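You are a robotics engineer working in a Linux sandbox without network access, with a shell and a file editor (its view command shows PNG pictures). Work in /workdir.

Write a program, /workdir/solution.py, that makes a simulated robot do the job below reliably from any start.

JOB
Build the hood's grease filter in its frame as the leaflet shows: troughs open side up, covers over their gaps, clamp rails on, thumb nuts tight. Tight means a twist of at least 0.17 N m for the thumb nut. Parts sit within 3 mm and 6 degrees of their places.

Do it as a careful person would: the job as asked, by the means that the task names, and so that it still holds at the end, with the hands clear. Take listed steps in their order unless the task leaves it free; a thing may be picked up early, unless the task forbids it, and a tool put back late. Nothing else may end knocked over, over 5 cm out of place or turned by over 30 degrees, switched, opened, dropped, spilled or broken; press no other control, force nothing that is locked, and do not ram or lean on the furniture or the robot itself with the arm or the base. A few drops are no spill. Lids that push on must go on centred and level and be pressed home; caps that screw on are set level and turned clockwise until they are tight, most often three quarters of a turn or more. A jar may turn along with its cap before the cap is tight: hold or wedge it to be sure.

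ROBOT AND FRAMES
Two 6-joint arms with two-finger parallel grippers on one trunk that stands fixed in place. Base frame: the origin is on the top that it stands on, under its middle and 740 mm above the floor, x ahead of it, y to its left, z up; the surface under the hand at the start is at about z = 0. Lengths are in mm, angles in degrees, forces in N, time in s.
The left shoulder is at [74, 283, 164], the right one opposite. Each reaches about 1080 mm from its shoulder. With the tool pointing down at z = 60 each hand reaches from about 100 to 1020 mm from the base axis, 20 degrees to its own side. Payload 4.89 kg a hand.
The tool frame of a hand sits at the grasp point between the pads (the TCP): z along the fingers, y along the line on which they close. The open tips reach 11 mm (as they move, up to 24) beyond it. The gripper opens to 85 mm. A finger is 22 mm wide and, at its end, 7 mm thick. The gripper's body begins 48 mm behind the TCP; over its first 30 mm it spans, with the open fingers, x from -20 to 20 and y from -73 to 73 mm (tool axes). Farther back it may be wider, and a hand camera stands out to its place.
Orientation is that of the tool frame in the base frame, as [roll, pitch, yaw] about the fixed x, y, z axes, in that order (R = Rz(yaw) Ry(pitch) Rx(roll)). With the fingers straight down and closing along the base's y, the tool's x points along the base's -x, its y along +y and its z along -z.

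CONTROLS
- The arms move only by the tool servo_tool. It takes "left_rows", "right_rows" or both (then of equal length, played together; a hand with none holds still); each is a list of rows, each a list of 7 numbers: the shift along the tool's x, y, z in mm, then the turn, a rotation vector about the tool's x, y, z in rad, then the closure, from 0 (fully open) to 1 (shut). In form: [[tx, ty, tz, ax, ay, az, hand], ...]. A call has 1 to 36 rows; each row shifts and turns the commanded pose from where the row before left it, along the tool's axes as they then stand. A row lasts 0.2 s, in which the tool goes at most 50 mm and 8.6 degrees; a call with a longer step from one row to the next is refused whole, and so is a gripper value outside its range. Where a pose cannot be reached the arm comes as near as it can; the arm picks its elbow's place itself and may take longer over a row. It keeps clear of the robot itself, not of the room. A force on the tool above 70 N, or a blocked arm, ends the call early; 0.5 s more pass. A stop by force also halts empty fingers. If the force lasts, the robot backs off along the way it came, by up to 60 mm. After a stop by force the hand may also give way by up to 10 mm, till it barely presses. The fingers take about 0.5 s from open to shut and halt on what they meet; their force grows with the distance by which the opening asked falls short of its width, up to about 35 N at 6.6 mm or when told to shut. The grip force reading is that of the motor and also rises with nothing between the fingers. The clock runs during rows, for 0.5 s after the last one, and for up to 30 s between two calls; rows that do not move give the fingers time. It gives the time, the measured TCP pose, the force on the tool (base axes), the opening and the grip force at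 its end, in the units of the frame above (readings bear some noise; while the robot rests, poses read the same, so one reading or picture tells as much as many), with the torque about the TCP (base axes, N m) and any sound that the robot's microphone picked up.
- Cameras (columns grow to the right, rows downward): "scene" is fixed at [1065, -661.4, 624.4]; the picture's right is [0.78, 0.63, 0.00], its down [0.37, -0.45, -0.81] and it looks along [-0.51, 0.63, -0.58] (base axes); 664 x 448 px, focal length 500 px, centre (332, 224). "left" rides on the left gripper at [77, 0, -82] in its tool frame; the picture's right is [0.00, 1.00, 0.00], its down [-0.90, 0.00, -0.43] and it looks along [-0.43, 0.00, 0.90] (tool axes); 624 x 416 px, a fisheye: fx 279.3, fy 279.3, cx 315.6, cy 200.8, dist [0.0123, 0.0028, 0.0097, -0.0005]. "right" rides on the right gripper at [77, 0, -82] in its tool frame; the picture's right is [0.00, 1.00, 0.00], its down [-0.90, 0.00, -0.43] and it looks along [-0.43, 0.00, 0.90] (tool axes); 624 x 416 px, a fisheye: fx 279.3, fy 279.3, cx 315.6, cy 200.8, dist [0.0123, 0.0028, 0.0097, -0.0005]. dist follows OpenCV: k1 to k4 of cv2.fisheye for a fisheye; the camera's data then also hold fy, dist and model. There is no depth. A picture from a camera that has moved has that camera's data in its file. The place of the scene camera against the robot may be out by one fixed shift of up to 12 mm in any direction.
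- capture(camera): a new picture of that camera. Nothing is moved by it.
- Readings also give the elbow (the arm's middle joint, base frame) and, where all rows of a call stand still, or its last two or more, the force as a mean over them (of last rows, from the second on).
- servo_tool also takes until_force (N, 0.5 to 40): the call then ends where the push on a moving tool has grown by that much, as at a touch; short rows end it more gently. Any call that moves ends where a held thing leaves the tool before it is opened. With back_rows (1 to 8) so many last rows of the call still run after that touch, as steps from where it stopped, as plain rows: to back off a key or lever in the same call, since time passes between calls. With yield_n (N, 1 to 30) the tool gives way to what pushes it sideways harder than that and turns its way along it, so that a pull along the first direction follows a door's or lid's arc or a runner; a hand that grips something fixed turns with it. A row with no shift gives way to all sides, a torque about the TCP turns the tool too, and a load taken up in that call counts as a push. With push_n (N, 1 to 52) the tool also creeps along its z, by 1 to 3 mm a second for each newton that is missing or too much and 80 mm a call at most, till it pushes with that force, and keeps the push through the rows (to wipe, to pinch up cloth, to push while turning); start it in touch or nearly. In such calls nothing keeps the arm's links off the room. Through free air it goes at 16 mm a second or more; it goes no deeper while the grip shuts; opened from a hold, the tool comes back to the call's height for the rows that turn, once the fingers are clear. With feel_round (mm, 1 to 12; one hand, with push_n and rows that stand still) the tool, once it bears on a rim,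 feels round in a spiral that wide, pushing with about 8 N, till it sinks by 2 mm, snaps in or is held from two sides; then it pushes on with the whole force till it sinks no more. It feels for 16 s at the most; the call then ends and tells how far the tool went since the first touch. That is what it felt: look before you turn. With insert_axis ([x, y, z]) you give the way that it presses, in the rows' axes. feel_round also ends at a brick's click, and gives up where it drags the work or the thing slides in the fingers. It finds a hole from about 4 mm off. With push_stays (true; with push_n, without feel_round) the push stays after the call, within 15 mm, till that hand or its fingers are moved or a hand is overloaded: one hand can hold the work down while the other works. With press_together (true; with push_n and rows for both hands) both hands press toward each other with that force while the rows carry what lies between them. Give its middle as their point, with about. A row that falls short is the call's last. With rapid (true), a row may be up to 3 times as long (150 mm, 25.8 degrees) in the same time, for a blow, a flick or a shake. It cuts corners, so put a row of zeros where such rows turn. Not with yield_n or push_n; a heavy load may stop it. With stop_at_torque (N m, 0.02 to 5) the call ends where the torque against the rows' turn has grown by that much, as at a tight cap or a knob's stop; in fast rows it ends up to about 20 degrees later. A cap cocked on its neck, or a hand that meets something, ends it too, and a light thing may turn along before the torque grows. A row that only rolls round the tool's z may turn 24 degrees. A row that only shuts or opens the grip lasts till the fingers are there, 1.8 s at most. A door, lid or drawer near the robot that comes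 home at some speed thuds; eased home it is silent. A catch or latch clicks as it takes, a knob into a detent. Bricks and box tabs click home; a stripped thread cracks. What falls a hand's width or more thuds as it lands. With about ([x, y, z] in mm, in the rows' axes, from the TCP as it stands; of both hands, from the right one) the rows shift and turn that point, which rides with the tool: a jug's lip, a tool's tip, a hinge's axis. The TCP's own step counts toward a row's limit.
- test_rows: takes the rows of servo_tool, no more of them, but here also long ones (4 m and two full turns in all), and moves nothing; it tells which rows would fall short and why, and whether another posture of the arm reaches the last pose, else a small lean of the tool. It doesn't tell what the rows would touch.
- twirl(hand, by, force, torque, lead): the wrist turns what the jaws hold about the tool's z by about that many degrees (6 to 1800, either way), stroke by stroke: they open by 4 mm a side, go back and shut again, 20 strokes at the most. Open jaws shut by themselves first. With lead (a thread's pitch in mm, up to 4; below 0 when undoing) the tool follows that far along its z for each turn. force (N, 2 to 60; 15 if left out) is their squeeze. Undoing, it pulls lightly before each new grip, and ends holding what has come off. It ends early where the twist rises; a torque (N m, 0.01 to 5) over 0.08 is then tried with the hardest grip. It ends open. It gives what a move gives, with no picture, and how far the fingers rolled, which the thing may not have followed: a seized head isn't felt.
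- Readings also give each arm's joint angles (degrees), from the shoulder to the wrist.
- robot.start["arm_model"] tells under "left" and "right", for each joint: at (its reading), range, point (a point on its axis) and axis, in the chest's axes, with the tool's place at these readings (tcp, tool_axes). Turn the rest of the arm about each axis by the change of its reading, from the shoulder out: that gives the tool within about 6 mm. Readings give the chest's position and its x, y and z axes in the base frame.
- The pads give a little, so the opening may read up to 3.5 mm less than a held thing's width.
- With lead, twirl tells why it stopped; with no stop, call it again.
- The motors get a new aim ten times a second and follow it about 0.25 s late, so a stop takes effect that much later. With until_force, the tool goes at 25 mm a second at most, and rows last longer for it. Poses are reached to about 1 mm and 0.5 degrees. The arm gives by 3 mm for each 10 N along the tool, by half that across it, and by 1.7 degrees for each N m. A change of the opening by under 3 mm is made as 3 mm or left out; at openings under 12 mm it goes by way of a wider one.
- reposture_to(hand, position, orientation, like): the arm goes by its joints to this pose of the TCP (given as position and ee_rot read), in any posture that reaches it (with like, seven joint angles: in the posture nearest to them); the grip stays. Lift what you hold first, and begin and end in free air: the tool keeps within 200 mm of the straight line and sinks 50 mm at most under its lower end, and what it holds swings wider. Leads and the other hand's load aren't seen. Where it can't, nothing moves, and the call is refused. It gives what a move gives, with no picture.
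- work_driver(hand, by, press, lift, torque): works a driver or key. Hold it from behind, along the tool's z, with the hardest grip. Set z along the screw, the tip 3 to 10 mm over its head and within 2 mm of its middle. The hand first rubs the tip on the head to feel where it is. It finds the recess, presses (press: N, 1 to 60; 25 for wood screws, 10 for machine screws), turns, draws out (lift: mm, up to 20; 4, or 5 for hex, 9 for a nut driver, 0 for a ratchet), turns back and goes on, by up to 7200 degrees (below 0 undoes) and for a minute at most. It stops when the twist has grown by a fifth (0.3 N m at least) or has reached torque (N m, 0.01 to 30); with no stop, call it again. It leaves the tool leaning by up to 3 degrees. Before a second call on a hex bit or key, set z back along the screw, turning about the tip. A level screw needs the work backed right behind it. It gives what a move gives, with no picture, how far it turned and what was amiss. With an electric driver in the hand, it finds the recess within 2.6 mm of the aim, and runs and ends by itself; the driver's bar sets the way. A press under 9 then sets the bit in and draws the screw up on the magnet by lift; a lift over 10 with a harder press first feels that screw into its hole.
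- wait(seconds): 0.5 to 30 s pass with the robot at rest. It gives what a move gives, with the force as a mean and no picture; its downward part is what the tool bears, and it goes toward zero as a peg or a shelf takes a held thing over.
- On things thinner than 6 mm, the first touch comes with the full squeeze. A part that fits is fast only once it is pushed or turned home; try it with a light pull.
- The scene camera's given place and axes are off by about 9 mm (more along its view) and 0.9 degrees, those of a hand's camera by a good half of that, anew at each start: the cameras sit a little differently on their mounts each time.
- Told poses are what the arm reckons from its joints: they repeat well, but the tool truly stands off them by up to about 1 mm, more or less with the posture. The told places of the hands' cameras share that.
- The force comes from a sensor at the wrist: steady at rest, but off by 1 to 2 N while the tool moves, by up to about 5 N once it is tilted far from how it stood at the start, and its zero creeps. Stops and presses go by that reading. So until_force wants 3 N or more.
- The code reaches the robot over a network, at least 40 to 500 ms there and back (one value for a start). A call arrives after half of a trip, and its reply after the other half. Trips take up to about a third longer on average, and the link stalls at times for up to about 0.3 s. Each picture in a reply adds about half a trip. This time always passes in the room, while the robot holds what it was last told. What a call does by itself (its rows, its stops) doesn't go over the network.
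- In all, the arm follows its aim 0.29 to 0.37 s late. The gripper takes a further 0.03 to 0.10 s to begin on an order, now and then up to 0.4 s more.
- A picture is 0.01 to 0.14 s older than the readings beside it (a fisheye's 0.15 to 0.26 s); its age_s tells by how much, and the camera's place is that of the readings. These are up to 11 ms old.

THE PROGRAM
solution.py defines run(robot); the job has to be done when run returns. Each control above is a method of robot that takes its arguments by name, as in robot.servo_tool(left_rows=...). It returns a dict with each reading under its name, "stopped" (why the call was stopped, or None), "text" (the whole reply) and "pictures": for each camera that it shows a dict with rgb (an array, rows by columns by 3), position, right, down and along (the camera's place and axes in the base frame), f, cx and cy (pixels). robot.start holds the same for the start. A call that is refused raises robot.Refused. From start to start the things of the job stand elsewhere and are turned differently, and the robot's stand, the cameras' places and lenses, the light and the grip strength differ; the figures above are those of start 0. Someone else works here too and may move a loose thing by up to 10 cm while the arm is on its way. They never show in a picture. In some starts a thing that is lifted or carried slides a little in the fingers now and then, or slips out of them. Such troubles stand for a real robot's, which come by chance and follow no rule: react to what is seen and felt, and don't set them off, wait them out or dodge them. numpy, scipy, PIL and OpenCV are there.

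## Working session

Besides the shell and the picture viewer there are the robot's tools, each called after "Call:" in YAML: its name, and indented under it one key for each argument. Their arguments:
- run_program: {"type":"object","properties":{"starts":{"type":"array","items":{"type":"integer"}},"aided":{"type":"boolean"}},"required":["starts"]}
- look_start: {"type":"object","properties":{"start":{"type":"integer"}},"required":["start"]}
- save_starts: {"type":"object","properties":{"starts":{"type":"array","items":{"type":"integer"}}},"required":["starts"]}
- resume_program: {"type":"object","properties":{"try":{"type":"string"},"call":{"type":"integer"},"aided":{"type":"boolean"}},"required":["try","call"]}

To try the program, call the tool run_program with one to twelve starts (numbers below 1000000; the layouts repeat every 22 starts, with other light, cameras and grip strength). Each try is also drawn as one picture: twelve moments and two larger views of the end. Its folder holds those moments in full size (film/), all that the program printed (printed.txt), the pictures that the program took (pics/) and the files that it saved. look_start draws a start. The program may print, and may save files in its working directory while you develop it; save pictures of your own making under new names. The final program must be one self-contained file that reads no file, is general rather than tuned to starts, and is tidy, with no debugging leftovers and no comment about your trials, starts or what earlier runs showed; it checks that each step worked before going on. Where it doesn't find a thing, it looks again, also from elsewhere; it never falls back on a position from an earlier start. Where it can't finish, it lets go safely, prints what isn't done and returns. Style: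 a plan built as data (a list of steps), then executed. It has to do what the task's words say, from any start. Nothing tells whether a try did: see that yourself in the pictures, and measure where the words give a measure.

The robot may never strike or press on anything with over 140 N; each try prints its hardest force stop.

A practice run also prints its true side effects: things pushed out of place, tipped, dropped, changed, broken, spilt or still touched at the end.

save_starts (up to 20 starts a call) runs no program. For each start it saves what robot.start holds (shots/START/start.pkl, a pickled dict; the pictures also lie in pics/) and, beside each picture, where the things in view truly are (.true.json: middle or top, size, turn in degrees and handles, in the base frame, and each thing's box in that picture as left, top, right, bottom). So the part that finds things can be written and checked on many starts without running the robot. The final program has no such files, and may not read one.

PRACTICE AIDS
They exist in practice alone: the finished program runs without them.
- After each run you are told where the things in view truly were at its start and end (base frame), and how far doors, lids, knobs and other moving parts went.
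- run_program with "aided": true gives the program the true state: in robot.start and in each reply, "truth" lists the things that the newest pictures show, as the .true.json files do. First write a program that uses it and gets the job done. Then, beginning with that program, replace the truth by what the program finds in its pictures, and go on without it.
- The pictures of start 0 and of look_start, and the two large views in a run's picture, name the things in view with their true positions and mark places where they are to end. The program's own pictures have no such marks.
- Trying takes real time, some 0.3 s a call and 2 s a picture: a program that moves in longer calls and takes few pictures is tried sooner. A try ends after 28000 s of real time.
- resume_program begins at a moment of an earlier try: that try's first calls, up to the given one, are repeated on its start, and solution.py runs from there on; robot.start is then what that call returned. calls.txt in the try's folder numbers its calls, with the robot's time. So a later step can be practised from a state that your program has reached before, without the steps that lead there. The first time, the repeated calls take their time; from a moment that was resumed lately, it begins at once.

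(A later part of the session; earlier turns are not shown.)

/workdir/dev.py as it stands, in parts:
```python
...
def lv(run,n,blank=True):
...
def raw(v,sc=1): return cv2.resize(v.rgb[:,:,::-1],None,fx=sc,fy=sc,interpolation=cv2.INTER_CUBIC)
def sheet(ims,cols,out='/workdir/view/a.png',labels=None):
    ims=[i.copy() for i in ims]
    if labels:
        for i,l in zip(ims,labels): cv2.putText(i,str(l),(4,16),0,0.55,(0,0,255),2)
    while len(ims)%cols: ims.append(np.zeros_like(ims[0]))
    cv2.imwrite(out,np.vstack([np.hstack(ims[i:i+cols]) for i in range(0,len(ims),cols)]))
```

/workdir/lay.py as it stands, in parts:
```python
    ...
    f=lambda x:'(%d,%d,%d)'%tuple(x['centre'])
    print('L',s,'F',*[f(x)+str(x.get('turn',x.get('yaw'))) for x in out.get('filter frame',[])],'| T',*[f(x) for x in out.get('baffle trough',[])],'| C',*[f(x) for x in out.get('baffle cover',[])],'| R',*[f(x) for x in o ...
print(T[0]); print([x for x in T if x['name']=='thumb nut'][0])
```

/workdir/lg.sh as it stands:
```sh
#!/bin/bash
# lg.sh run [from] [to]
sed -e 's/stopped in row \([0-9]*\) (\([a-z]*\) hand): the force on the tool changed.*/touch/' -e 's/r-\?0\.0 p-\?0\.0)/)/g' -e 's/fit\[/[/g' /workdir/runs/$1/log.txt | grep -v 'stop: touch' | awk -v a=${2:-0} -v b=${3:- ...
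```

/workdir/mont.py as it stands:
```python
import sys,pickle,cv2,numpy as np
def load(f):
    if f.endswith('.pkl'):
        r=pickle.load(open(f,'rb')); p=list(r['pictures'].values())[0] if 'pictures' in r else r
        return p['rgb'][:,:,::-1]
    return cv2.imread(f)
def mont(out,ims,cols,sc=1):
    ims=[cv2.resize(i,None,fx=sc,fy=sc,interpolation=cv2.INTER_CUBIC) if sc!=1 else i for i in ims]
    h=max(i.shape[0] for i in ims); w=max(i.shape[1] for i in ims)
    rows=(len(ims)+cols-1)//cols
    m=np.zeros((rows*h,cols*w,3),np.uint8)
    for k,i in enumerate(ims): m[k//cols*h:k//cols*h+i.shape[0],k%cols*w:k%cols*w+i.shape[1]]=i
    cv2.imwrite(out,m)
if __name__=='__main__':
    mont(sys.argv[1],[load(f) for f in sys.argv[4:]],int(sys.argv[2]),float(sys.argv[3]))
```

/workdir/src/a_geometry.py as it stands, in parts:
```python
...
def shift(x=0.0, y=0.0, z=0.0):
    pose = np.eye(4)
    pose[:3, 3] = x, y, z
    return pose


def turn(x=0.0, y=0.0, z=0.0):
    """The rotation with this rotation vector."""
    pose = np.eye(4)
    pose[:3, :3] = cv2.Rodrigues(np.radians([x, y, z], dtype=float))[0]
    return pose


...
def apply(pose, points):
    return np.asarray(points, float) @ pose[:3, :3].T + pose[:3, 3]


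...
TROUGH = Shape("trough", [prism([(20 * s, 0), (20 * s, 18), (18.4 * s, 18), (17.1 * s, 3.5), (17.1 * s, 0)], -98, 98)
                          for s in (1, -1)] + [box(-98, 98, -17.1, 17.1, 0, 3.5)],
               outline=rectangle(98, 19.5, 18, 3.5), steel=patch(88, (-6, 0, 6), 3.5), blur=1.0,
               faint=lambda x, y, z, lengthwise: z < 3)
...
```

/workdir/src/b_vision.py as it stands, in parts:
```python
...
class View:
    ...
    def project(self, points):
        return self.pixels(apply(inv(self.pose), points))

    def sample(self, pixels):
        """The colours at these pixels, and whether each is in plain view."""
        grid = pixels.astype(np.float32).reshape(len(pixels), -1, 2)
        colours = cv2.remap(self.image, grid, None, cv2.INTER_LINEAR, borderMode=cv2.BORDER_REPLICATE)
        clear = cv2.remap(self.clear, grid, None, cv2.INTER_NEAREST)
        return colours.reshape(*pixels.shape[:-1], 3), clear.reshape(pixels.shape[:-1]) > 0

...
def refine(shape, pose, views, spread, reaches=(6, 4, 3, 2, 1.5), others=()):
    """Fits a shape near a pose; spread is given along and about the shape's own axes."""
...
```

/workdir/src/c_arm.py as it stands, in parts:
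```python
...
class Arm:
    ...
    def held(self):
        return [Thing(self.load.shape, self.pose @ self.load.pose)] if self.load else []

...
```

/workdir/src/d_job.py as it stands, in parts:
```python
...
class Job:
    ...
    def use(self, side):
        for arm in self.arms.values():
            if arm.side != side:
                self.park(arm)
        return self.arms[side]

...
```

View /workdir/view/a.png

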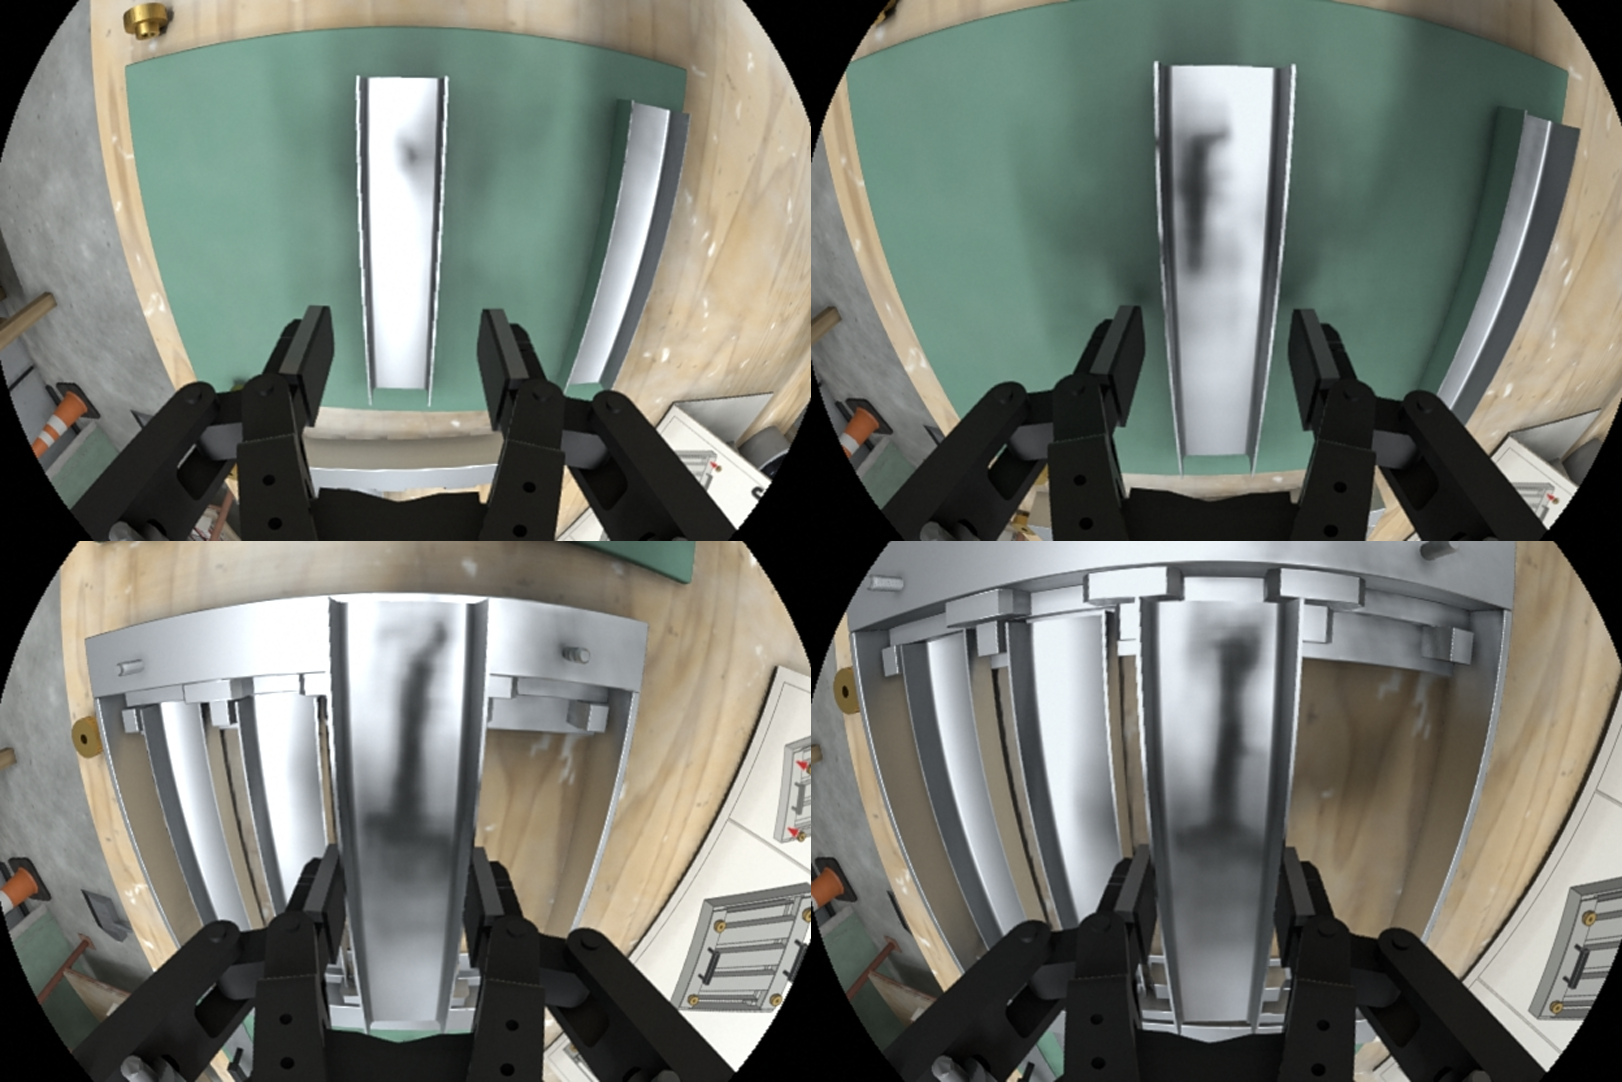

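```bash
cd /workdir && cat > t3.py <<'E'
from dev import *
import matplotlib; matplotlib.use('Agg'); import matplotlib.pyplot as plt
fig,ax=plt.subplots(4,2,figsize=(16,12))
for r,(run,ns) in enumerate([('011_start88',(8,9,13,14,28,29)),('011_start91',(8,9)),('011_start94',(8,9,13,14)),('011_start97',(8,9,13,14))]):
  for n in ns:
    v=lv(run,n); T=[t for t in v.truth if t['name']=='baffle trough']
    t=min(T,key=lambda t:norm(np.array(t['centre'][:2])-v.d['tool'][:2,3]))
    pose=shift(*t['centre'][:2],8)@turn(z=t['yaw'])
    if pose[:3,0]@v.d['tool'][:3,0]<0: pose=pose@turn(z=180)
    f=refine(TROUGH,pose,[v],(2,2,.02,.02,.02,1)); pose=f.pose
    eye=apply(inv(pose),v.pose[:3,3])
    ys=np.arange(-26,26,.1); xs=np.linspace(50,90,30)
    for c,z in enumerate((18,3.5)):
        P=np.array([[[x,y,z] for y in ys] for x in xs]); im=v.sample(v.project(apply(pose,P)))[0].mean(0).mean(1)
        ax[r,c].plot(ys,im,label='%d h%.0f ey%.1f'%(n,eye[2],eye[1])); ax[r,c].set_xticks(range(-26,27,2)); ax[r,c].grid(True); ax[r,c].legend(fontsize=7); ax[r,c].set_title('%s z=%s'%(run,z))
plt.tight_layout(); plt.savefig('view/a.png',dpi=90)
E
python3 t3.py
```

```text
Traceback (most recent call last):
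  File "/workdir/t3.py", line 2, in <module>
    import matplotlib; matplotlib.use('Agg'); import matplotlib.pyplot as plt
    ^^^^^^^^^^^^^^^^^
ModuleNotFoundError: No module named 'matplotlib'
```

View /workdir/view/a.png

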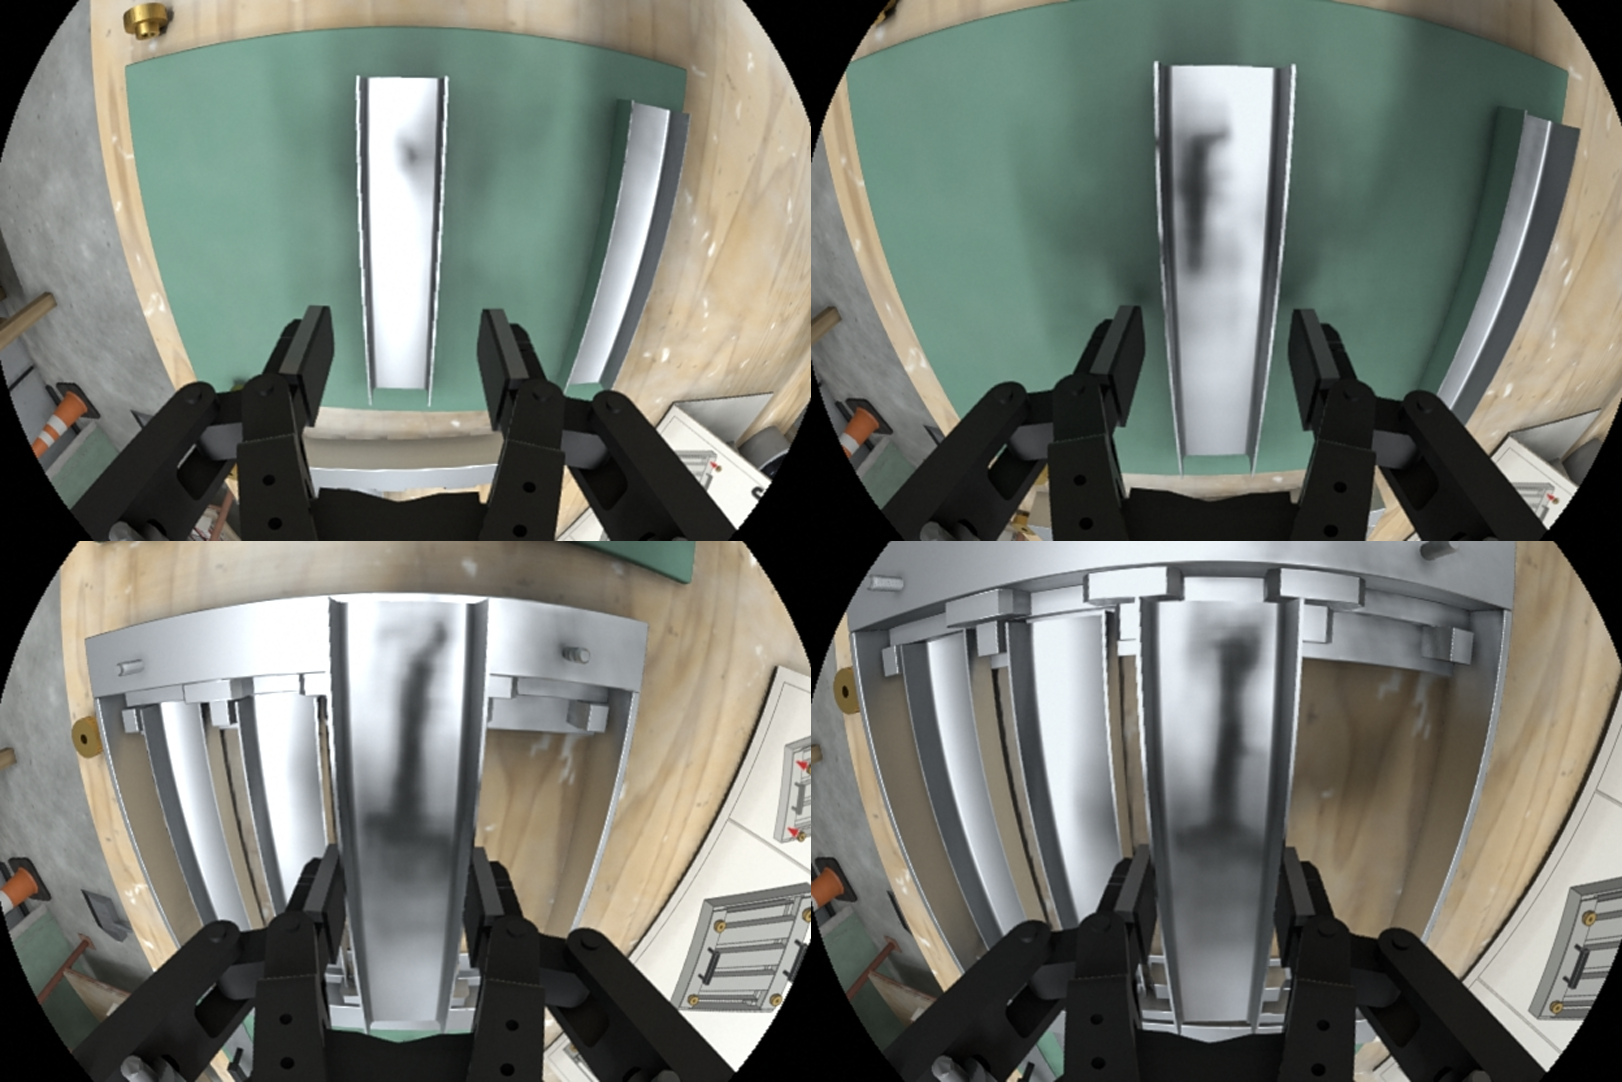

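```bash
cd /workdir && cat > t3.py <<'E'
from dev import *
for r,(run,ns) in enumerate([('011_start88',(8,9,28,29,30)),('011_start91',(8,9)),('011_start94',(8,9,10,13,14)),('011_start97',(8,9,10,13,14))]):
  for n in ns:
    v=lv(run,n); T=[t for t in v.truth if t['name']=='baffle trough']
    t=min(T,key=lambda t:norm(np.array(t['centre'][:2])-v.d['tool'][:2,3]))
    pose=shift(*t['centre'][:2],8)@turn(z=t['yaw']) if not v.held else v.held.pose
    if pose[:3,0]@v.d['tool'][:3,0]<0: pose=pose@turn(z=180)
    f=refine(TROUGH,pose,[v],(2,2,.02,.02,.02,1)); pose=f.pose
    eye=apply(inv(pose),v.pose[:3,3])
    o=[]
    for xs in (np.linspace(60,90,30),np.linspace(-90,-60,30)):
      ys=np.arange(-24,24,.05)
      P=np.array([[[x,y,18] for y in ys] for x in xs]); im=cv2.GaussianBlur(v.sample(v.project(apply(pose,P)))[0].mean(0).mean(1)[None],(0,0),4)[0]
      g=np.gradient(im)/.05; a=abs(g)
      pk_=[i for i in range(1,len(a)-1) if a[i]>=a[i-1] and a[i]>a[i+1] and a[i]>12 and abs(ys[i])>12]
      o.append(' '.join('%.1f%s'%(ys[i],'+' if g[i]>0 else '-') for i in pk_))
    print(run[-2:],n,'eye',eye.round(0),' | '.join(o))
E
python3 t3.py; python3 - <<'E'
from dev import *
vs=[lv('011_start88',29),lv('011_start94',9),lv('011_start97',9)]
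sheet([raw(v,5)[30*5:110*5,240*5:390*5] for v in vs]+[raw(v,5)[310*5:390*5,240*5:390*5] for v in vs],3)
E
```

```text
88 8 eye [ 86.  -2. 187.] -20.4+ -18.7- -15.4+ 15.2- 18.9+ 20.4- | -20.5+ -18.7- -15.6+ 15.4- 18.7+ 20.6-
88 9 eye [ 86.  -2. 129.] -20.0+ -18.6- -16.7- -14.5+ 14.7- 19.4+ 20.7- | -20.7+ -19.2- -15.1+ 14.8- 18.9+ 20.4-
88 28 eye [ 87.  -6. 184.] -20.3+ -18.7- -15.7+ 14.8- 18.8+ 20.5- | -20.6+ -18.7- -16.0+ 15.0- 18.8+ 20.7-
88 29 eye [ 88.   6. 126.] -19.7+ -18.4- -15.5- -13.1+ 16.0- 19.7+ 20.9- | -21.0+ -19.4- -14.3+ 15.7- 18.6+ 20.2-
88 30 eye [ 86.  -2. 112.] -23.0- -21.7+ -20.5- -18.4- -17.4- -15.1+ 14.5- 16.8+ 19.1+ 20.4- 23.1+ | -20.4- -15.1+ 14.8- 16.4- 18.7+
91 8 eye [ 85.  -1. 181.] -20.3+ -18.7- -15.6+ 15.2- 18.8+ 20.4- | -20.2+ -18.3- -15.9+ 15.6- 18.8+ 20.9-
91 9 eye [ 85.  -1. 126.] -20.5+ -19.2- -17.1- -15.2+ 14.3- 16.7+ 19.0+ 20.3- | -19.9+ -18.3- -15.4+ 15.2- 19.3+ 21.0-
94 8 eye [ 84.  -0. 192.] -20.3+ -18.7- -15.5+ 15.2- 18.9+ 20.4- | -20.2+ -18.6- -15.9+ 15.9- 19.0+ 20.8-
94 9 eye [ 85.   0. 136.] -20.2+ -19.0- -16.9- -14.9+ 14.7- 17.0+ 19.1+ 20.4- | -20.0+ -18.6- -15.3+ 15.6- 19.4+ 20.9-
94 10 eye [ 83.  -0. 117.] -23.6- -22.2+ -19.7- -17.5- -15.0+ 13.9- 14.9- 16.0+ 18.5+ 19.7- 20.9- 22.3+ | -19.2- -14.7+ 19.0+ 20.3-
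94 13 eye [ 93.   1. 131.] -23.7- -21.0+ -19.7- -15.0+ 14.7- 17.1+ 19.1+ 20.3- 23.6+ | -23.4- -19.4+ -18.1- 15.4- 18.3+ 19.8-
94 14 eye [ 83.   0. 117.] -23.2- -21.9+ -20.6- -15.3+ 15.5- 16.7- 17.9+ 19.9+ 21.9- | -19.5- -15.0+ 19.4+ 20.9-
97 8 eye [ 89.   5. 182.] -20.1+ -18.8- -16.6- -14.4+ 16.1- 19.0+ 20.5- | -20.6+ -18.9- -14.8+ 16.0- 18.6+ 20.4-
97 9 eye [ 89.  14. 122.] -19.8+ -18.6- -16.2- -14.6- -12.2+ 16.7- 19.3+ 20.5- | -20.7+ -19.2- -12.9+ 16.8- 18.5+ 19.9-
97 10 eye [ 88.   5. 110.] -22.2+ -21.0- -16.5- -14.0+ 13.9+ 15.4- 18.7+ 19.9- 22.2- | -20.8- -14.1+ 16.0- 18.5+ 19.9-
97 13 eye [ 87.   6. 183.] -20.2+ -18.7- -16.7- -14.5+ 16.1- 19.1+ 20.4- | -20.6+ -18.9- -14.8+ 16.1- 18.6+ 20.4-
97 14 eye [ 89.  14. 121.] -19.9+ -18.6- -15.8- -14.6- -12.1+ 16.8- 19.6+ 20.7- | -21.1+ -19.5- -13.1+ 16.6- 18.3+ 19.7-
```

View /workdir/view/a.png

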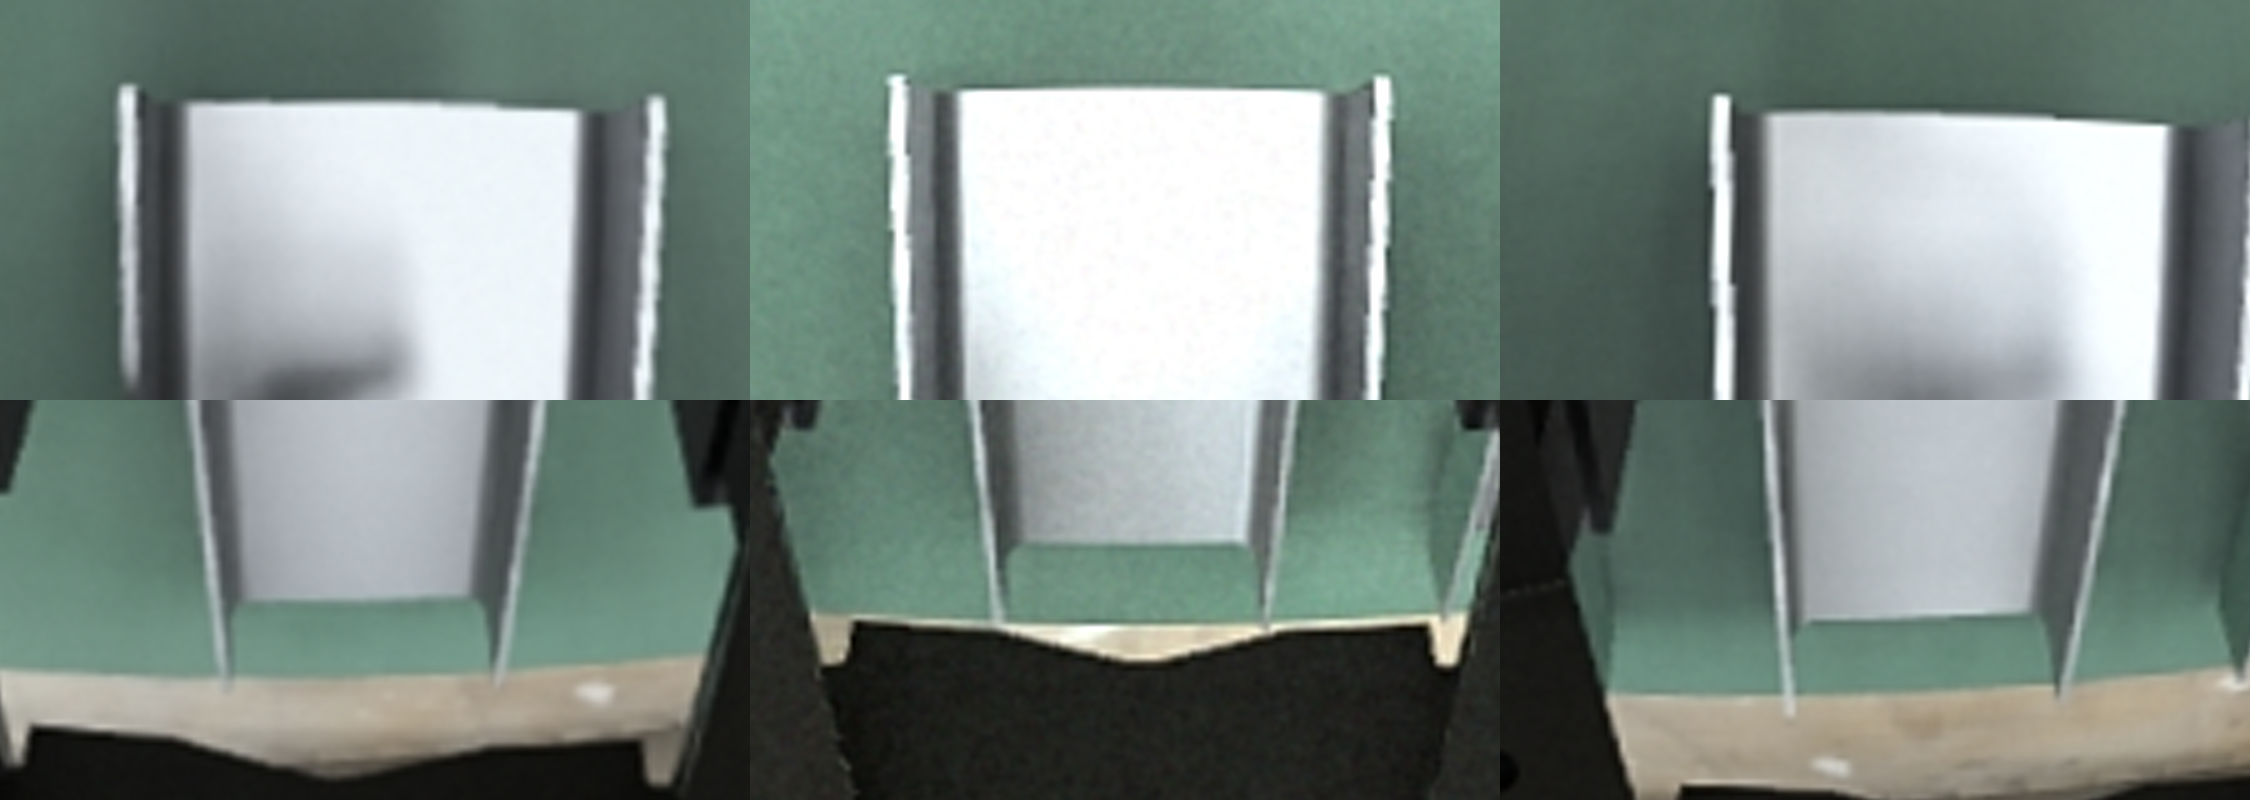

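```bash
cd /workdir && python3 - <<'E'
from dev import *
vs=[lv('011_start88',n) for n in (49,50,52,53)]
sheet([raw(v,1.3) for v in vs],2)
E
./lg.sh 011_start91 | grep -v ' frame ' | cut -c1-190 | head -75
```

```text
c7 p3 t11 survey (449.8 -3.8 0.0 y174.9 ) (271.8 73.2 0.6 y91.3 r0.4 p0.3) (0.7 3.8 -3.5 y-0.4 r0.1 p-0.7)
c7 p3 t11 DONE survey by the left hand
c14 p6 t27 survey (449.4 -2.6 0.0 y174.9 ) (271.7 76.8 0.9 y91.5 r-0.5 p0.7) (1.6 2.1 1.3 y0.1 r-0.1 p-0.4)
c14 p6 t27 DONE survey by the right hand
c16 p7 t33 scan troug(439.1 -294.2 7.2 y90.2 r0.4 p-0.0)0.85 troug(570.1 -293.8 8.8 y90.1 r-0.7 p-0.1)0.74 troug(373.3 -294.2 7.7 y90.3 r0.2 p0.0)0.74 troug(504.4 -293.9 7.7 y90.3 r-0.3 p-0.
c18 p8 t37 bar [0.75 0.68 0.74] (439.9 -294.4 6.0 y90.1 ) (-16.2 291.6 6.0 y-84.9 )
c20 p9 t40 pre [0.76 0.45 0.72] (-0.7 -0.4 -0.0 y-0.0 )
c25 p9 t46 grip 0.45 40.00
c27 p9 t49   stop: stopped in row 4 (right hand): the held thing left the tool; the commanded pose is now the measured one
c27 p9 t49 TROUBLE the trough has left the right hand
c30 p10 t53 scan troug(544.9 30.2 7.9 y84.9 r7.4 p0.1)0.65 troug(563.2 262.1 29.5 y91.0 r-10.8 p1.5)0.55 troug(532.9 -97.3 7.4 y85.9 r10.1 p-0.2)0.45
c32 p11 t56 scan troug(504.6 -293.9 8.3 y90.1 r-0.3 p-0.0)0.86 troug(440.2 -293.9 8.1 y90.2 r0.2 p-0.0)0.83 troug(374.1 -294.0 9.5 y90.0 r0.2 p-0.0)0.78 troug(570.5 -293.9 9.2 y90.0 r-1.1 p0
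c34 p12 t61 bar [0.95 0.72 0.91] (505.7 -294.5 6.7 y90.2 ) (-81.4 286.1 6.7 y-84.7 )
c36 p13 t63 pre [0.56 0.39 0.54] (-0.5 -0.4 0.0 y-0.0 )
c41 p13 t69 grip 0.69 40.00
c44 p14 t74 held [0.37 0.69 0.41] (0.5 0.0 -3.0 y0.0 r0.0 p-0.5)
c46 p15 t76 held [0.33 0.57 0.35] (0.3 0.0 -6.0 y-0.0 r0.0 p-1.5)
c48 p15 t80 set -2.72 [-0.6, -1.9, -0.1] [-0.13, 0.02, 0.0]
c53 p16 t86 bar [0.75 0.74 0.75] (457.2 87.3 1.2 y174.6 ) (0.7 -90.0 0.7 y-0.5 )
c53 p16 t86 DONE trough 1
c56 p17 t91 bar [0.77 0.70 0.76] (373.9 -294.0 6.2 y90.1 ) (50.6 297.1 5.8 y-84.9 )
c58 p18 t93 pre [0.70 0.38 0.66] (-1.0 -0.2 -0.0 y-0.0 )
c63 p18 t100 grip 0.71 40.00
c66 p19 t104 held [0.25 0.98 0.35] (2.3 -0.0 3.0 y0.0 r-0.0 p-8.4)
c66 p19 t104 TROUBLE the trough has turned in the fingers
c75 p20 t120 scan troug(460.8 82.2 30.0 y174.6 r6.5 p-0.4)0.64 troug(538.5 -60.9 4.0 y85.0 r0.7 p-0.6)0.62
c77 p21 t124 scan troug(440.5 -294.2 6.9 y90.2 r0.4 p-0.0)0.84 troug(570.3 -294.0 8.2 y90.2 r-0.6 p0.0)0.80 troug(373.7 -294.8 7.5 y90.6 r0.1 p0.1)0.77 troug(534.0 -71.4 9.3 y85.8 r11.2 p-2.
c79 p22 t129 bar [0.76 0.60 0.74] (570.0 -294.1 6.8 y90.1 ) (-145.7 280.0 6.8 y-84.8 )
c81 p23 t131 pre [0.73 0.40 0.69] (-0.2 0.0 -0.0 y-0.0 )
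c86 p23 t138 grip 0.97 40.00
c89 p24 t142 held [0.61 0.64 0.62] (1.3 -0.0 0.0 y-0.0 r-0.0 p1.2)
c91 p25 t144 held [0.62 0.42 0.60] (-1.4 -0.0 -0.0 y-0.0 r-0.0 p0.3)
c95 p25 t151 set -0.54 [0.0, 0.2, 2.6] [-0.12, 0.18, -0.01]
c100 p26 t156 bar [0.96 0.71 0.94] (455.7 26.2 5.4 y-5.4 r2.5 p0.0) (-4.0 -30.4 5.1 y179.6 r2.5 p0.0)
c103 p27 t159 pre [0.86 0.76 0.86] (1.5 -0.7 -0.0 y-0.0 )
c106 p27 t164 grip 0.92 40.50
c109 p28 t166 held [0.47 0.60 0.49] (-5.6 -0.0 -3.0 y-0.0 r-0.0 p-0.7)
c111 p29 t168 held [0.56 0.69 0.57] (0.1 -0.0 -0.0 y-0.0 r-0.0 p0.4)
c115 p29 t175 set -0.51 [0.2, 0.0, 0.3] [-0.02, 0.01, 0.02]
c120 p30 t180 bar [0.85 0.74 0.84] (455.9 25.2 6.0 y-5.2 ) (-4.3 -29.7 5.6 y179.9 )
c123 p31 t184 pre [0.83 0.89 0.83] (-1.7 0.2 0.0 y0.1 )
c127 p31 t189 grip 0.13 40.00
c130 p32 t192 held [0.66 0.55 0.65] (1.2 -0.0 -0.0 y-0.0 r-0.0 p0.5)
c132 p33 t194 held [0.63 0.63 0.63] (-1.4 -0.0 0.0 y-0.0 r-0.0 p0.7)
c134 p33 t198 set 10.60 [0.5, 0.3, 1.7] [0.01, 0.04, 0.03]
c137 p34 t200 held [0.57 0.61 0.58] (-0.7 -0.0 0.0 y-0.0 r-0.0 p6.0)
c141 p34 t206 set 10.27 [0.6, 0.2, 0.8] [-0.06, 0.06, 0.06]
c144 p35 t208 held [0.76 0.68 0.75] (-1.1 -0.0 -0.1 y-0.0 r-0.0 p8.0)
c146 p35 t213 set -2.72 [0.8, 0.4, 0.0] [-0.04, 0.17, 0.0]
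c151 p36 t218 bar [0.96 0.65 0.92] (452.2 25.9 4.2 y-5.1 r2.6 p-0.8) (-0.6 -30.1 4.0 y180.0 r2.6 p-0.8)
c151 p36 t218 DONE trough 2
c154 p37 t225 scan troug(440.4 -293.9 7.4 y90.3 r0.3 p-0.0)0.87 troug(373.6 -294.5 7.8 y90.7 r0.2 p0.1)0.75 troug(536.1 -56.2 6.1 y84.7 r10.2 p2.0)0.45 troug(404.8 -293.0 7.7 y87.7 )0.44
c156 p38 t228 scan troug(542.4 -61.8 6.1 y84.7 r-14.5 p0.8)0.43
c158 p39 t230 scan troug(371.7 -294.0 6.0 y90.5 r11.3 p-0.1)0.75 troug(438.4 -293.4 8.8 y89.8 r-0.3 p0.0)0.74 troug(525.1 -79.4 29.3 y85.3 r11.3 p0.5)0.48
c160 p40 t232 scan troug(371.7 -294.9 5.3 y90.7 r11.4 p-0.2)0.73 troug(442.2 -295.4 8.0 y90.2 r-0.2 p0.3)0.72
c162 p41 t236 scan troug(457.9 24.0 27.6 y174.9 r9.7 p-0.5)0.78 troug(452.7 81.5 29.5 y174.5 r0.2 p-0.0)0.70 troug(537.4 -63.1 5.4 y85.6 r7.1 p-2.0)0.68 troug(360.2 -44.8 7.2 y77.8 r-0.1 p-0
c164 p42 t239 bar [0.71 0.64 0.70] (452.3 25.7 19.9 y175.0 ) (0.4 -28.2 19.4 y-0.0 )
c166 p43 t242 pre [0.62 0.57 0.61] (0.0 0.5 -0.0 y-0.0 )
c171 p43 t248 grip 0.34 30.80
c172 p43 t249 TROUBLE the trough is not well in the fingers
c175 p44 t253 scan troug(452.7 82.7 29.8 y174.6 r0.1 p-0.1)0.68 troug(537.4 -61.2 5.6 y85.7 r7.5 p-2.0)0.68 troug(461.4 25.1 32.8 y175.0 r9.6 p0.3)0.61
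c177 p45 t257 scan troug(440.8 -296.2 6.9 y90.8 r0.3 p-0.1)0.81 troug(374.6 -297.2 8.0 y90.9 r0.2 p0.1)0.75 troug(359.6 -55.2 28.5 y85.6 r-12.1 p1.5)0.45 troug(528.0 -83.3 27.7 y85.0 r0.3 p0
c179 p46 t260 scan troug(542.9 -61.3 6.3 y84.7 r-14.6 p0.7)0.41
c181 p47 t262 scan troug(439.9 -294.1 7.6 y90.5 r-9.4 p-0.2)0.72 troug(373.2 -294.2 8.0 y90.3 r0.2 p-0.0)0.72 troug(525.1 -81.9 29.1 y85.3 r11.4 p0.6)0.48
c183 p48 t265 scan troug(371.7 -294.7 5.5 y90.6 r11.2 p-0.4)0.72 troug(442.0 -295.3 8.5 y90.0 r-0.1 p0.2)0.69
c185 p49 t269 scan troug(452.4 82.7 29.9 y174.5 r0.1 p-0.1)0.69 troug(537.2 -61.3 5.3 y85.5 r7.2 p-2.0)0.65 troug(459.1 25.1 30.8 y174.9 r9.3 p-0.4)0.65
c187 p50 t272 bar [0.76 0.75 0.75] (448.2 85.6 19.8 y174.7 r9.2 p-0.7) (9.2 -88.2 19.7 y-0.4 r9.2 p-0.7)
c189 p51 t275 pre [0.39 0.42 0.40] (-0.7 -1.0 0.0 y0.6 )
c191 p51 t278 TROUBLE the fingers met something on their way down to the trough
c194 p52 t282 scan troug(536.9 -62.0 5.3 y85.6 r7.0 p-2.1)0.69 troug(452.2 82.6 30.0 y174.4 r0.2 p-0.0)0.68 troug(457.7 28.1 27.0 y173.0 r-9.6 p-0.1)0.62 troug(355.3 -42.9 7.8 y77.4 r11.7 p-
c196 p53 t286 scan troug(440.3 -294.4 7.1 y90.3 r0.3 p-0.0)0.86 troug(373.5 -294.8 7.7 y90.5 r0.1 p-0.0)0.68 troug(536.2 -60.5 5.8 y84.6 r9.4 p1.9)0.44
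c198 p54 t288 scan troug(542.5 -59.0 5.4 y84.7 r-14.5 p1.2)0.44
c200 p55 t290 scan troug(372.2 -293.9 6.1 y90.5 r12.1 p0.1)0.75 troug(438.0 -293.5 9.9 y91.0 r5.4 p-0.1)0.72 troug(534.1 -71.6 10.5 y89.0 r10.8 p-3.0)0.50
c202 p56 t293 scan troug(371.9 -294.5 5.8 y90.6 r10.5 p-0.1)0.73 troug(441.3 -293.6 4.7 y90.0 r-13.3 p-0.3)0.70
c204 p57 t297 scan troug(452.6 82.8 29.8 y174.6 r0.2 p-0.1)0.68 troug(537.3 -61.0 5.5 y85.5 r7.1 p-1.9)0.67 troug(456.2 29.4 30.1 y175.0 r-0.4 p-0.1)0.61
```

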